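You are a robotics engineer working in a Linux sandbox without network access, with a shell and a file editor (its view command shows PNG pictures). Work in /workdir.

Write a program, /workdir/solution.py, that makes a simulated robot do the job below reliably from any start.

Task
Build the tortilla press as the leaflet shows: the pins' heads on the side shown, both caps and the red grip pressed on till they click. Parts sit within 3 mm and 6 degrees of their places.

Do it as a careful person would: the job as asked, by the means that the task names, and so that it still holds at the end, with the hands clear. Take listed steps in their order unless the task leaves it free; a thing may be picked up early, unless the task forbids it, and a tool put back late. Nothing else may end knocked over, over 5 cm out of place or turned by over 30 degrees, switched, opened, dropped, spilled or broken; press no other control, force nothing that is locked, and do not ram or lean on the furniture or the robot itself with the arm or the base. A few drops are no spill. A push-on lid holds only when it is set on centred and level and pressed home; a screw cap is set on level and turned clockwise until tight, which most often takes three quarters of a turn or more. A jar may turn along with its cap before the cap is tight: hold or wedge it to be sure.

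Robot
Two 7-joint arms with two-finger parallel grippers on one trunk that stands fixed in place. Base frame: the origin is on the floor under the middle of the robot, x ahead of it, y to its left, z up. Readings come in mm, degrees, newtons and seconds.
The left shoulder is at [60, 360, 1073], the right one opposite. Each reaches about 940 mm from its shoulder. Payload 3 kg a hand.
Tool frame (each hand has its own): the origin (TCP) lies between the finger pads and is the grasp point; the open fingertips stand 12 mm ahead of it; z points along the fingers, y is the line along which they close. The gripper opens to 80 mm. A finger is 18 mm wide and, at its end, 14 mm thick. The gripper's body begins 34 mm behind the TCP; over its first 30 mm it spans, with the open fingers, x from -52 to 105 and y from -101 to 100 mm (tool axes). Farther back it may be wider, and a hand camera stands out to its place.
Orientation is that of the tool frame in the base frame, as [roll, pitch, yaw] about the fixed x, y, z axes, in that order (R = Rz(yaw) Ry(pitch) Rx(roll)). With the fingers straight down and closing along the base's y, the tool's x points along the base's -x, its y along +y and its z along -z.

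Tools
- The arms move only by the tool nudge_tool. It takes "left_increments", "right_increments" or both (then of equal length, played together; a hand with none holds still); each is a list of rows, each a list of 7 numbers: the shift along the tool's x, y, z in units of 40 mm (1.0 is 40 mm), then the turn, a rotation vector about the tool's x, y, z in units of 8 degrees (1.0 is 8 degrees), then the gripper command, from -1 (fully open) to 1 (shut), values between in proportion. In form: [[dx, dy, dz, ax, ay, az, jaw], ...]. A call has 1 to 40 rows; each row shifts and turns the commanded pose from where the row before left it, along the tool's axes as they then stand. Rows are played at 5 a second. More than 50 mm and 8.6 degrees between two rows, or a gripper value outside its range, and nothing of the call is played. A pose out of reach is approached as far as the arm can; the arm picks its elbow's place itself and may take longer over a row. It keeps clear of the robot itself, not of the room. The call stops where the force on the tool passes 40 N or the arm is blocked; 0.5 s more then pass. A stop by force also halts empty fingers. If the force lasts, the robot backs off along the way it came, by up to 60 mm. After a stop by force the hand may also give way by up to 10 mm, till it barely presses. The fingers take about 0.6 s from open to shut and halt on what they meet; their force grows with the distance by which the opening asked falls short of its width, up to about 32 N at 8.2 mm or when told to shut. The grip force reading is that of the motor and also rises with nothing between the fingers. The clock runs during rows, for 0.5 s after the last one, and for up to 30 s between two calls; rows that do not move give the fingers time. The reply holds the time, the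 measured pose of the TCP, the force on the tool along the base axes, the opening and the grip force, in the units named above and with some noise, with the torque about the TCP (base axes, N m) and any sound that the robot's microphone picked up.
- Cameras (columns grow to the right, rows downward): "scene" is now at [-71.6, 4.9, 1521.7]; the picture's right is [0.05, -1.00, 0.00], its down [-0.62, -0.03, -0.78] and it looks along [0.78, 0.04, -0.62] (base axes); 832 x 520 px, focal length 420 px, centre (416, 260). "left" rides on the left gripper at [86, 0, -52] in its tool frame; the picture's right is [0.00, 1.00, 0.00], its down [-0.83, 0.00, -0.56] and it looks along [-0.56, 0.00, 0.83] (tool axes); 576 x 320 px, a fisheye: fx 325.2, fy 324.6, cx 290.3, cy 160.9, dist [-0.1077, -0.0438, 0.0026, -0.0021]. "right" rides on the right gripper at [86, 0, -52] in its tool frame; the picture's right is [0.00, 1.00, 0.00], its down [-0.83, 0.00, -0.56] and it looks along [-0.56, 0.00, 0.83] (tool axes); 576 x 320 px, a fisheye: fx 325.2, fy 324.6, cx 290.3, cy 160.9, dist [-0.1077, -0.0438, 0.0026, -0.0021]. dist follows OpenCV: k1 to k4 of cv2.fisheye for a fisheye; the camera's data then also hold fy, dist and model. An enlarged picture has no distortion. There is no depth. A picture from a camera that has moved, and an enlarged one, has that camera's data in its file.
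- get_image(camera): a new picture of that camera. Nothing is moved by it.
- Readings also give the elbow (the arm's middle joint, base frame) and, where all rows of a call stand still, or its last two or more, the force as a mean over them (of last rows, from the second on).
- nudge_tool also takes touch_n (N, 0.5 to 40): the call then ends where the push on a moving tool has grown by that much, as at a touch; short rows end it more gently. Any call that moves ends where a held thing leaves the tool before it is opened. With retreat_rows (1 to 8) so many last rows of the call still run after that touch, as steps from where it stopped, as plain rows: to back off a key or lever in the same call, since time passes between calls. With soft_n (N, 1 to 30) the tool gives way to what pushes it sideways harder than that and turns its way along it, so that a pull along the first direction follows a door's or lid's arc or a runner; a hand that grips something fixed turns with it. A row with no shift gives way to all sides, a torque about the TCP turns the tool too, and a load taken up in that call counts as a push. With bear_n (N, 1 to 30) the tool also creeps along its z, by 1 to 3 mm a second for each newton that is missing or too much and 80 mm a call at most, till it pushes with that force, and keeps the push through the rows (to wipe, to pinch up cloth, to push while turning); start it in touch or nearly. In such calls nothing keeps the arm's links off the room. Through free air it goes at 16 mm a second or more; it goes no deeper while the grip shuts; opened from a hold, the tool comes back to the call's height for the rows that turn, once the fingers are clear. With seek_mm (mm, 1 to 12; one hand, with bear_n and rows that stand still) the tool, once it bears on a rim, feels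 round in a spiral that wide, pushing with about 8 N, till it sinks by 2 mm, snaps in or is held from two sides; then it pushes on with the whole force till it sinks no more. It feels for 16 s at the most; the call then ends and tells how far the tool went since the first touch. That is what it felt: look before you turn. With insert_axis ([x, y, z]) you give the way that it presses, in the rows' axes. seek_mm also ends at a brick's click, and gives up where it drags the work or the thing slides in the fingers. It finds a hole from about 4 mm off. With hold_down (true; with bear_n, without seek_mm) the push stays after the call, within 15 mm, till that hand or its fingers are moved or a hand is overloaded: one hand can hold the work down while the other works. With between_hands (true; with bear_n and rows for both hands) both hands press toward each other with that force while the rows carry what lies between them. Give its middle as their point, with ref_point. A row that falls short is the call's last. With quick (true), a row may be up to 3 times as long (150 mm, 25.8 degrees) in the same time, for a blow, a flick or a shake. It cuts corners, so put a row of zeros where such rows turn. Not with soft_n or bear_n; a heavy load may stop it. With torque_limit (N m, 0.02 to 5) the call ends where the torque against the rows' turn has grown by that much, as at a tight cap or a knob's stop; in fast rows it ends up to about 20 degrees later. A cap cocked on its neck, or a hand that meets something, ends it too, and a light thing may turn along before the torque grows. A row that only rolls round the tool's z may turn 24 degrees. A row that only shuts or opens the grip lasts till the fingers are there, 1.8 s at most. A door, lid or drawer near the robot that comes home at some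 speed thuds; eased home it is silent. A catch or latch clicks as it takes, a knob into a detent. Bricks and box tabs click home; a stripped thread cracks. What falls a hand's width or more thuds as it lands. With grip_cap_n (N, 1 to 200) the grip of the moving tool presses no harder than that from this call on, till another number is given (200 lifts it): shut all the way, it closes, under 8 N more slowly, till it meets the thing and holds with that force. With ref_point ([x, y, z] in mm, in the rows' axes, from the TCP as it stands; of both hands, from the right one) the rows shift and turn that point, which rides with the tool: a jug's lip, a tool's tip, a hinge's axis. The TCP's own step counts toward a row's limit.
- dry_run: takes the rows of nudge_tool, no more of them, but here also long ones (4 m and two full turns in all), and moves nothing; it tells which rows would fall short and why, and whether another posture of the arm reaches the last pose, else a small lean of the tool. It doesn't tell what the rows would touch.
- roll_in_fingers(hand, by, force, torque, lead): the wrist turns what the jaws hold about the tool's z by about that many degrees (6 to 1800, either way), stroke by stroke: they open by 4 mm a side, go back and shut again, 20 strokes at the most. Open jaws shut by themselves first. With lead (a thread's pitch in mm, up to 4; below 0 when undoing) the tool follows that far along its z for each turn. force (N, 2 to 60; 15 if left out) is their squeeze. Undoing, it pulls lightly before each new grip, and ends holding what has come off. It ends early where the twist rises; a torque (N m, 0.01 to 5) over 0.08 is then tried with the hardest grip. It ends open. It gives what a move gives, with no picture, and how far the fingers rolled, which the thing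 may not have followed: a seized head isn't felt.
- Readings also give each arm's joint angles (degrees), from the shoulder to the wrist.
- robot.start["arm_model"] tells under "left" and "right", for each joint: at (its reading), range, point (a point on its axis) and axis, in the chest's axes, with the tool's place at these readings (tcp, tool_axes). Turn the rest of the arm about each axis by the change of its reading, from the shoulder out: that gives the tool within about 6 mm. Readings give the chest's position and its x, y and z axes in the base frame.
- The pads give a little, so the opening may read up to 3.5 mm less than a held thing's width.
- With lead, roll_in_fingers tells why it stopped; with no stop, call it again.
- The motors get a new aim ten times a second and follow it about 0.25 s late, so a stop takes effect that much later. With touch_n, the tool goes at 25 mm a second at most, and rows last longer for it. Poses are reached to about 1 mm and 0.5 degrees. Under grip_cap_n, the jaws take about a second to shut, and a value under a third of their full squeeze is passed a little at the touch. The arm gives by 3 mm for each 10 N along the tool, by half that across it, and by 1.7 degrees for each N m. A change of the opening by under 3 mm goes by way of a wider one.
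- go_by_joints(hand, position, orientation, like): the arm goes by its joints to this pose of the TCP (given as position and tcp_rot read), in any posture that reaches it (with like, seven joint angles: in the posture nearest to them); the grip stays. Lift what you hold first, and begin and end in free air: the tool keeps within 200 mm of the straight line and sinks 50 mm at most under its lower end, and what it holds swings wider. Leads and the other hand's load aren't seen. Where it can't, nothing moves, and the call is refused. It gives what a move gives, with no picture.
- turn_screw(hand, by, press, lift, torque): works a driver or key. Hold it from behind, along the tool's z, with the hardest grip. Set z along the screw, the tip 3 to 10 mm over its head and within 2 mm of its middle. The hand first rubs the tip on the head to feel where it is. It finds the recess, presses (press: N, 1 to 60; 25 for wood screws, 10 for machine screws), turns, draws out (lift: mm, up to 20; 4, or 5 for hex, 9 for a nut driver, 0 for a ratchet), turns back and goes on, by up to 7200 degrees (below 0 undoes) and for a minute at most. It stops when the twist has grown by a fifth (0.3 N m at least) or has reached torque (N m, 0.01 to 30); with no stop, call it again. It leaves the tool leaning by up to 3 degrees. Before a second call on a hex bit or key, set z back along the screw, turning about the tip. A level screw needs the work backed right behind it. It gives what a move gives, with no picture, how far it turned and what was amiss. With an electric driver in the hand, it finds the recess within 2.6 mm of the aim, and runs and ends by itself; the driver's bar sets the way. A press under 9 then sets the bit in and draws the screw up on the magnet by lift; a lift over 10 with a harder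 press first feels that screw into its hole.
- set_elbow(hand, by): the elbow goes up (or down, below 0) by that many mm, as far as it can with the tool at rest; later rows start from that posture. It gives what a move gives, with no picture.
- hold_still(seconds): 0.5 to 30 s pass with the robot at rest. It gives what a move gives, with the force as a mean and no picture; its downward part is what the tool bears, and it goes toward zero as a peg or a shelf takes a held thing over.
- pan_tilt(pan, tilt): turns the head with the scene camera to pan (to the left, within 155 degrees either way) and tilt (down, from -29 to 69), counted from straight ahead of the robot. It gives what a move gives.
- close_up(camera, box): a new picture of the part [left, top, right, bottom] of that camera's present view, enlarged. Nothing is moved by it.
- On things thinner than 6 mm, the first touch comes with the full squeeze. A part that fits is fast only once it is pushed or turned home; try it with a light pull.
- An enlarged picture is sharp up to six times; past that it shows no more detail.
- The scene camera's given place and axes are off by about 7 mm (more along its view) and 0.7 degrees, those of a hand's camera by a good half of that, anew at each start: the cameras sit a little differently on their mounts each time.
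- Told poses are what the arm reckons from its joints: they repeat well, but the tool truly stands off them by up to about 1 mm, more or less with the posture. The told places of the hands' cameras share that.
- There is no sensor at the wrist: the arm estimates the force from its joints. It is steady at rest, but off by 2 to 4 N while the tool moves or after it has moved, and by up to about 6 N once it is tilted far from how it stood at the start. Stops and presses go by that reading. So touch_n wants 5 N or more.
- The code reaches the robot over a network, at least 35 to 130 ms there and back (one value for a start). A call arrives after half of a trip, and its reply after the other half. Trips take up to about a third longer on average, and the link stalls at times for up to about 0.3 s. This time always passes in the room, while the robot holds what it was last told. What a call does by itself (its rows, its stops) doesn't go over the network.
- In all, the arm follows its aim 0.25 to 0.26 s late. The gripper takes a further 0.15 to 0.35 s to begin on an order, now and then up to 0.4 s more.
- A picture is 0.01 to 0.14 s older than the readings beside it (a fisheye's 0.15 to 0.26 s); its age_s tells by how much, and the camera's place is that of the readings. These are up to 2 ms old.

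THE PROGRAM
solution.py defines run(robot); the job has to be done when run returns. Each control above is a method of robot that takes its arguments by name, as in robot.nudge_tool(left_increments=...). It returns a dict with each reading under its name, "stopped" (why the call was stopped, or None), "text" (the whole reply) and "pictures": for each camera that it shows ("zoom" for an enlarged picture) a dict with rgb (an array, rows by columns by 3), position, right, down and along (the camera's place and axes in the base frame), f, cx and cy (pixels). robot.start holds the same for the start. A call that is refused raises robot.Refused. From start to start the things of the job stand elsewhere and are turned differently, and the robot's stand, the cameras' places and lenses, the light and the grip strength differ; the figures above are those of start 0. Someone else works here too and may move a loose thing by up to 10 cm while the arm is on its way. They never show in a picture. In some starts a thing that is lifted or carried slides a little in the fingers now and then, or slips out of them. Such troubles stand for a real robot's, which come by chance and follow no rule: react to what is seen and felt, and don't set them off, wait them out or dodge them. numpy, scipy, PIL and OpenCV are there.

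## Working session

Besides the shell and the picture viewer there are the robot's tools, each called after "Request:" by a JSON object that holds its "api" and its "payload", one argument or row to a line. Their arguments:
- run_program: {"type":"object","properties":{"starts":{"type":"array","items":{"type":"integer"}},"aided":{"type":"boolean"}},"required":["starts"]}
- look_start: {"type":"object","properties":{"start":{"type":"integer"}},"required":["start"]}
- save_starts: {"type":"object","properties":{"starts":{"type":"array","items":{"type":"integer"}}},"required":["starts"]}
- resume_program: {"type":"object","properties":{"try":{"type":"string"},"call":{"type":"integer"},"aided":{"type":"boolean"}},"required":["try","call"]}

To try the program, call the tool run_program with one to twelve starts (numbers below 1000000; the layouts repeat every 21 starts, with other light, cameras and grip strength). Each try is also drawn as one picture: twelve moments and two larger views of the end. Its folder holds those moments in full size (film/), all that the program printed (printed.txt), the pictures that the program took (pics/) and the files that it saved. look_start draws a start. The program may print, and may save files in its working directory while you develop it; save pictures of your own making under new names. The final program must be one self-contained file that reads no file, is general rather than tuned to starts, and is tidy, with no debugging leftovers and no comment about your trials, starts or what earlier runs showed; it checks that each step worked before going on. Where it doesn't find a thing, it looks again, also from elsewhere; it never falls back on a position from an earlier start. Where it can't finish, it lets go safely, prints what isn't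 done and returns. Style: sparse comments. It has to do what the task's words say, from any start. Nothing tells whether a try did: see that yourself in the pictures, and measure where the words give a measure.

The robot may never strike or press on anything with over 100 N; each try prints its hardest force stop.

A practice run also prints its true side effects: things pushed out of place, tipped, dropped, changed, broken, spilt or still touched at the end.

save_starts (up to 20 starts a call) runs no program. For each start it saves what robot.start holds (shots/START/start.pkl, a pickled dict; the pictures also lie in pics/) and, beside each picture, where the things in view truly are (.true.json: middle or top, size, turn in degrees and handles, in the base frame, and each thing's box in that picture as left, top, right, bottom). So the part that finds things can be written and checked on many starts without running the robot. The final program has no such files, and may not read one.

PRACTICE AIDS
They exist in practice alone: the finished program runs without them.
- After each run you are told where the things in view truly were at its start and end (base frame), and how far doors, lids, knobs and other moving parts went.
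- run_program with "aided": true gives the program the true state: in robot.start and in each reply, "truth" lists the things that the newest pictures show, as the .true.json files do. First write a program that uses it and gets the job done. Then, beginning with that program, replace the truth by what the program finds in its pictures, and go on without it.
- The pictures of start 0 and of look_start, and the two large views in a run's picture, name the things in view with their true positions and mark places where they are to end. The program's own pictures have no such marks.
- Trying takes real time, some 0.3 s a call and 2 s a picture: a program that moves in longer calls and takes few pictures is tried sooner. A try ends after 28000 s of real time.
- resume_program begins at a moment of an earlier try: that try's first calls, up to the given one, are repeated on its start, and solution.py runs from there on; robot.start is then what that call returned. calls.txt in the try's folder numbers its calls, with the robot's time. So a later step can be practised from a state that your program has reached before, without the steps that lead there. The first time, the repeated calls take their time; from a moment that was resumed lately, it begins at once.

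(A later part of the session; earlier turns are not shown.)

View /tmp/end070_0.png

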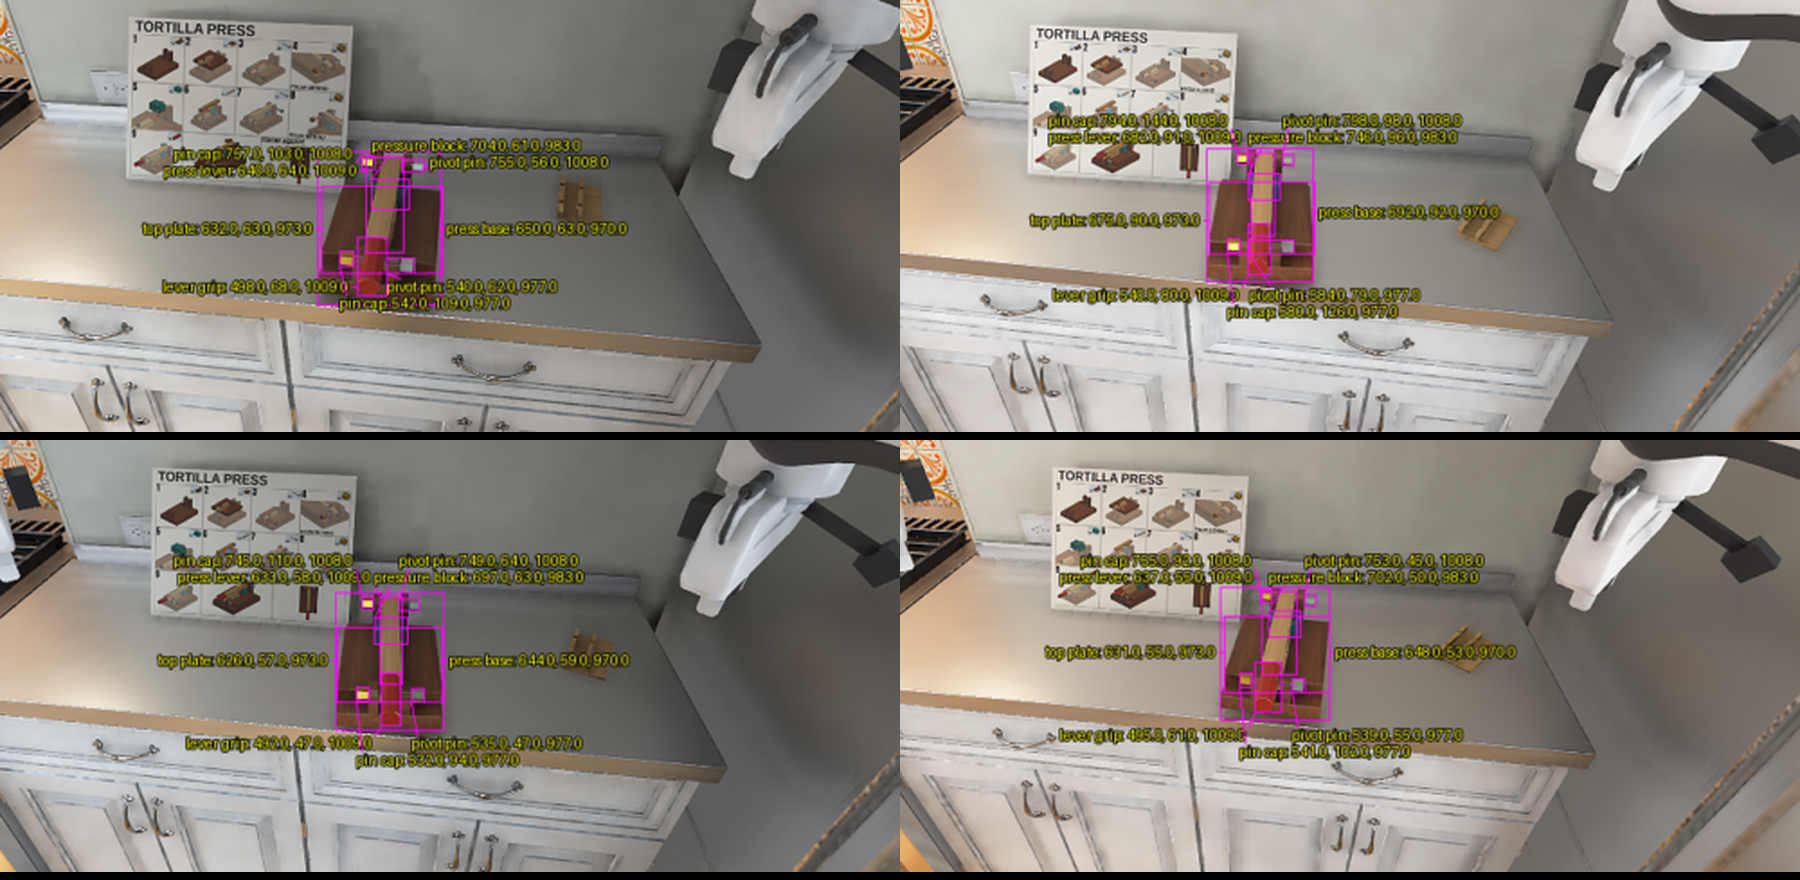

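View /tmp/end070_1.png

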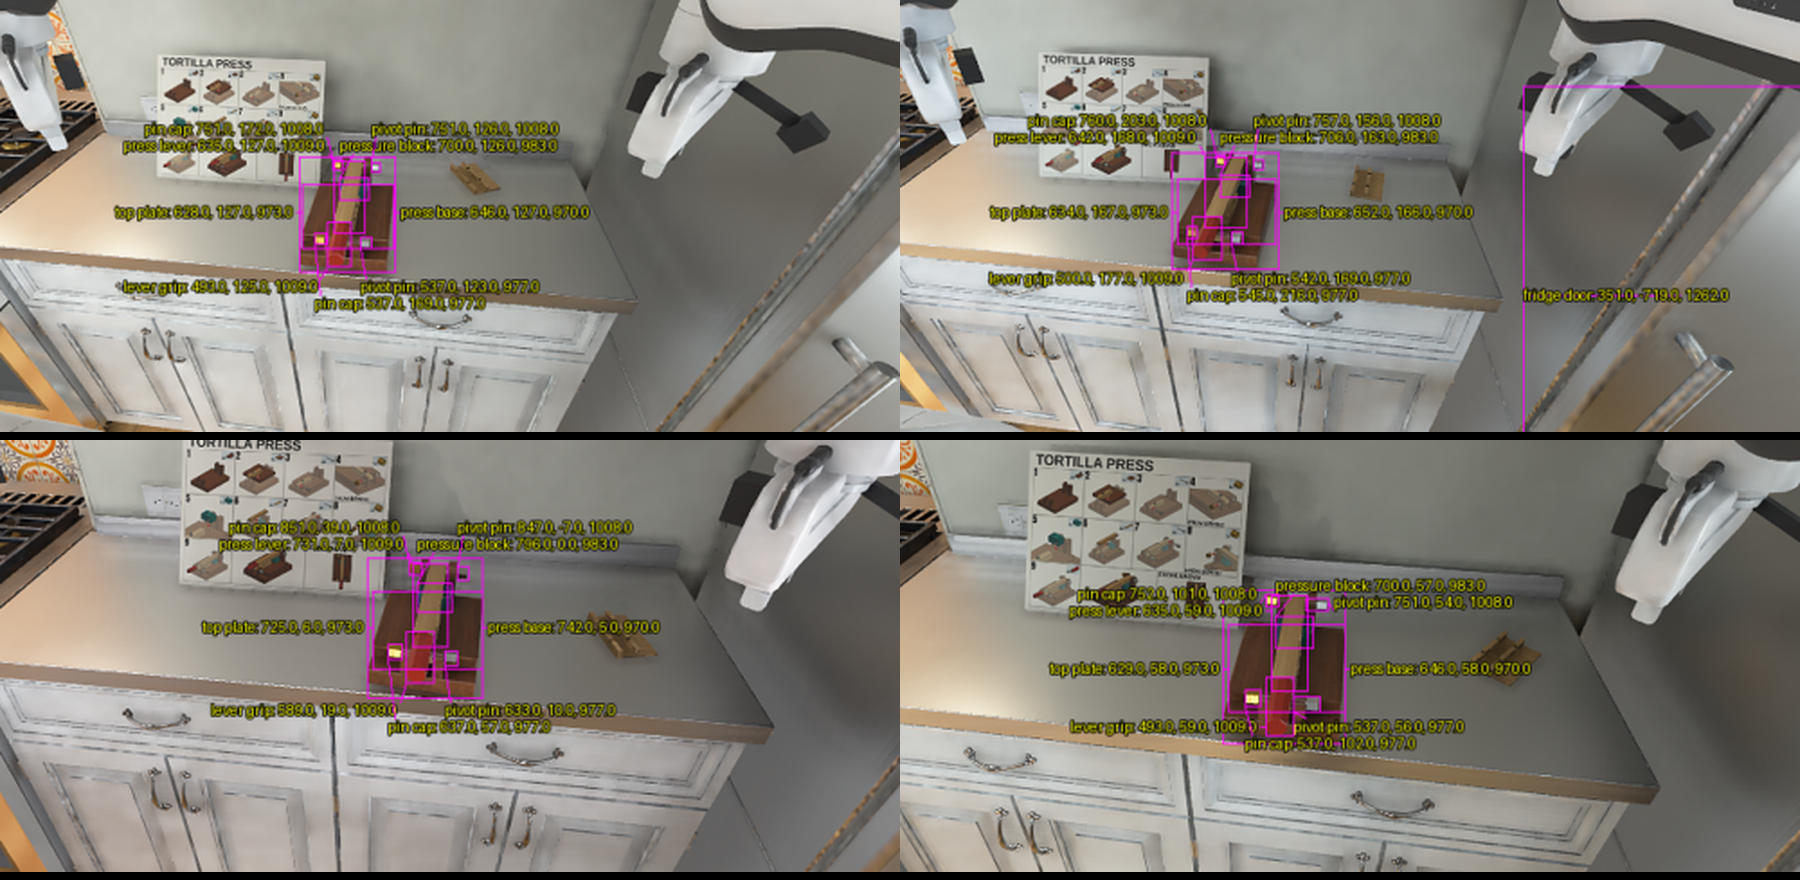

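View /tmp/end070_2.png

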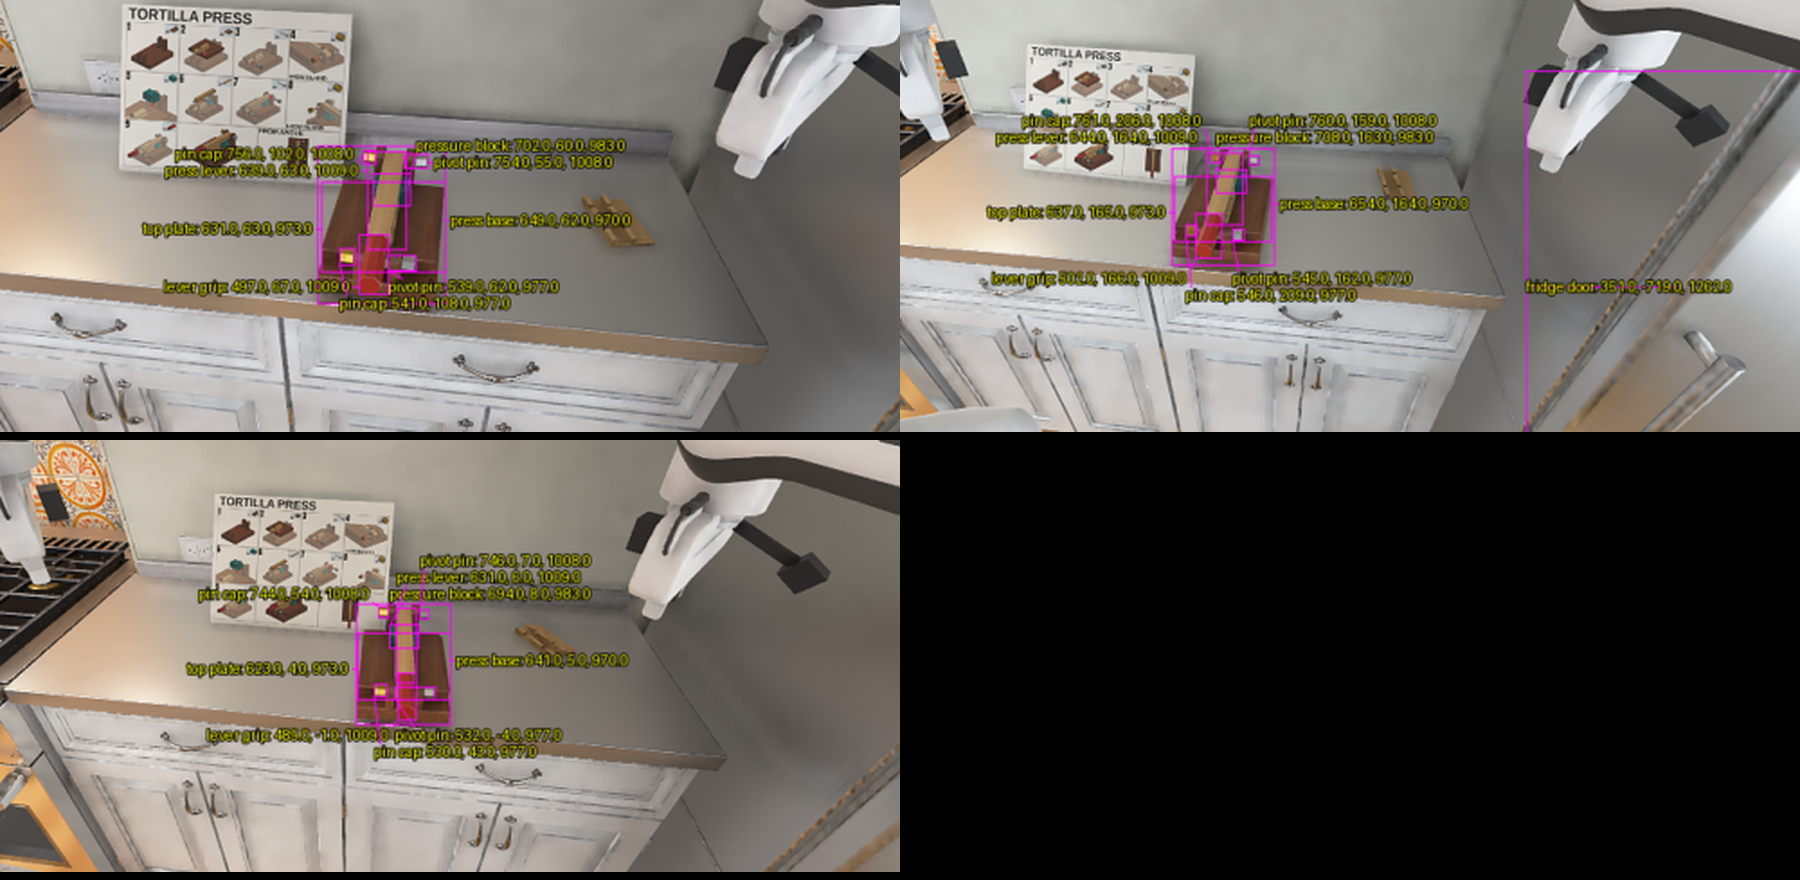

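```bash
cd /workdir && python - <<'E'
import numpy as np
N=np.array([(-17.8,0),(53.8,0),(-10.8,0),(-152.3,0),(-109.2,-2.7),(105.2,-2.7),(-109.2,43.6),(105.2,43.6)])
# base, plate, block, lever, grip, low pin, high pin, low cap, high cap
D={196:[(650,63),(632,63),(704,61),(640,64),(498,68),(540,62),(755,56),(542,109),(757,103)],
197:[(692,92),(675,90),(746,96),(682,91),(540,80),(584,79),(798,98),(580,126),(794,144)],
198:[(644,59),(626,57),(697,63),(633,58),(492,47),(535,47),(749,64),(532,94),(745,110)],
199:[(648,53),(631,55),(702,50),(637,55),(495,61),(539,55),(753,45),(541,102),(755,92)],
200:[(646,127),(628,127),(700,126),(635,127),(493,125),(537,123),(751,126),(537,169),(751,172)],
201:[(652,166),(634,167),(706,163),(642,168),(500,177),(542,169),(757,156),(545,216),(760,203)],
202:[(742,5),(725,6),(796,0),(731,7),(589,19),(633,10),(847,-7),(637,57),(851,39)],
203:[(646,58),(629,58),(700,57),(635,59),(493,59),(537,56),(751,54),(537,102),(752,101)],
204:[(649,62),(631,63),(702,60),(639,63),(497,67),(539,62),(754,55),(541,108),(756,102)],
206:[(654,164),(637,165),(708,163),(644,164),(502,166),(545,162),(760,159),(546,209),(761,206)],
216:[(641,5),(623,4),(694,8),(631,6),(489,-1),(532,-4),(746,7),(530,43),(744,54)]}
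for s,p in D.items():
    p=np.array(p,float); d=p[1:]-p[0]
    a=np.arctan2((N[4:,0]*d[4:,1]-N[4:,1]*d[4:,0]).sum(),(N[4:]*d[4:]).sum())
    R=np.array([[np.cos(a),-np.sin(a)],[np.sin(a),np.cos(a)]])
    e=np.linalg.norm(d@R-N,axis=1); print(s,np.round(e,1),'max %.1f'%e.max())
E
cmp solution.py runs/070_start216/solution.py && echo "solution.py is the one that was tried"
```

```text
196 [0.5 0.5 1.1 0.7 1.6 1.3 0.7 0.9] max 1.6
197 [0.9 0.7 0.8 1.  1.2 1.  0.5 1. ] max 1.2
198 [0.7 0.7 0.3 0.3 0.9 0.5 0.2 0.8] max 0.9
199 [1.4 0.6 1.5 1.3 0.4 0.4 0.4 0.4] max 1.5
200 [0.3 1.7 0.2 0.7 0.2 0.4 0.8 0.4] max 1.7
201 [0.2 0.4 1.6 1.9 1.2 1.  0.6 0.4] max 1.9
202 [0.9 0.7 1.1 1.9 1.3 0.8 0.5 1. ] max 1.9
203 [0.8 0.6 0.9 0.7 0.2 0.6 0.4 0.5] max 0.9
204 [0.5 0.9 1.  0.4 1.  1.1 0.9 0.6] max 1.1
206 [1.1 0.3 0.8 0.4 1.  1.1 0.6 1.1] max 1.1
216 [0.2 0.8 1.7 1.8 0.7 0.7 0.3 0.2] max 1.8
solution.py is the one that was tried
```

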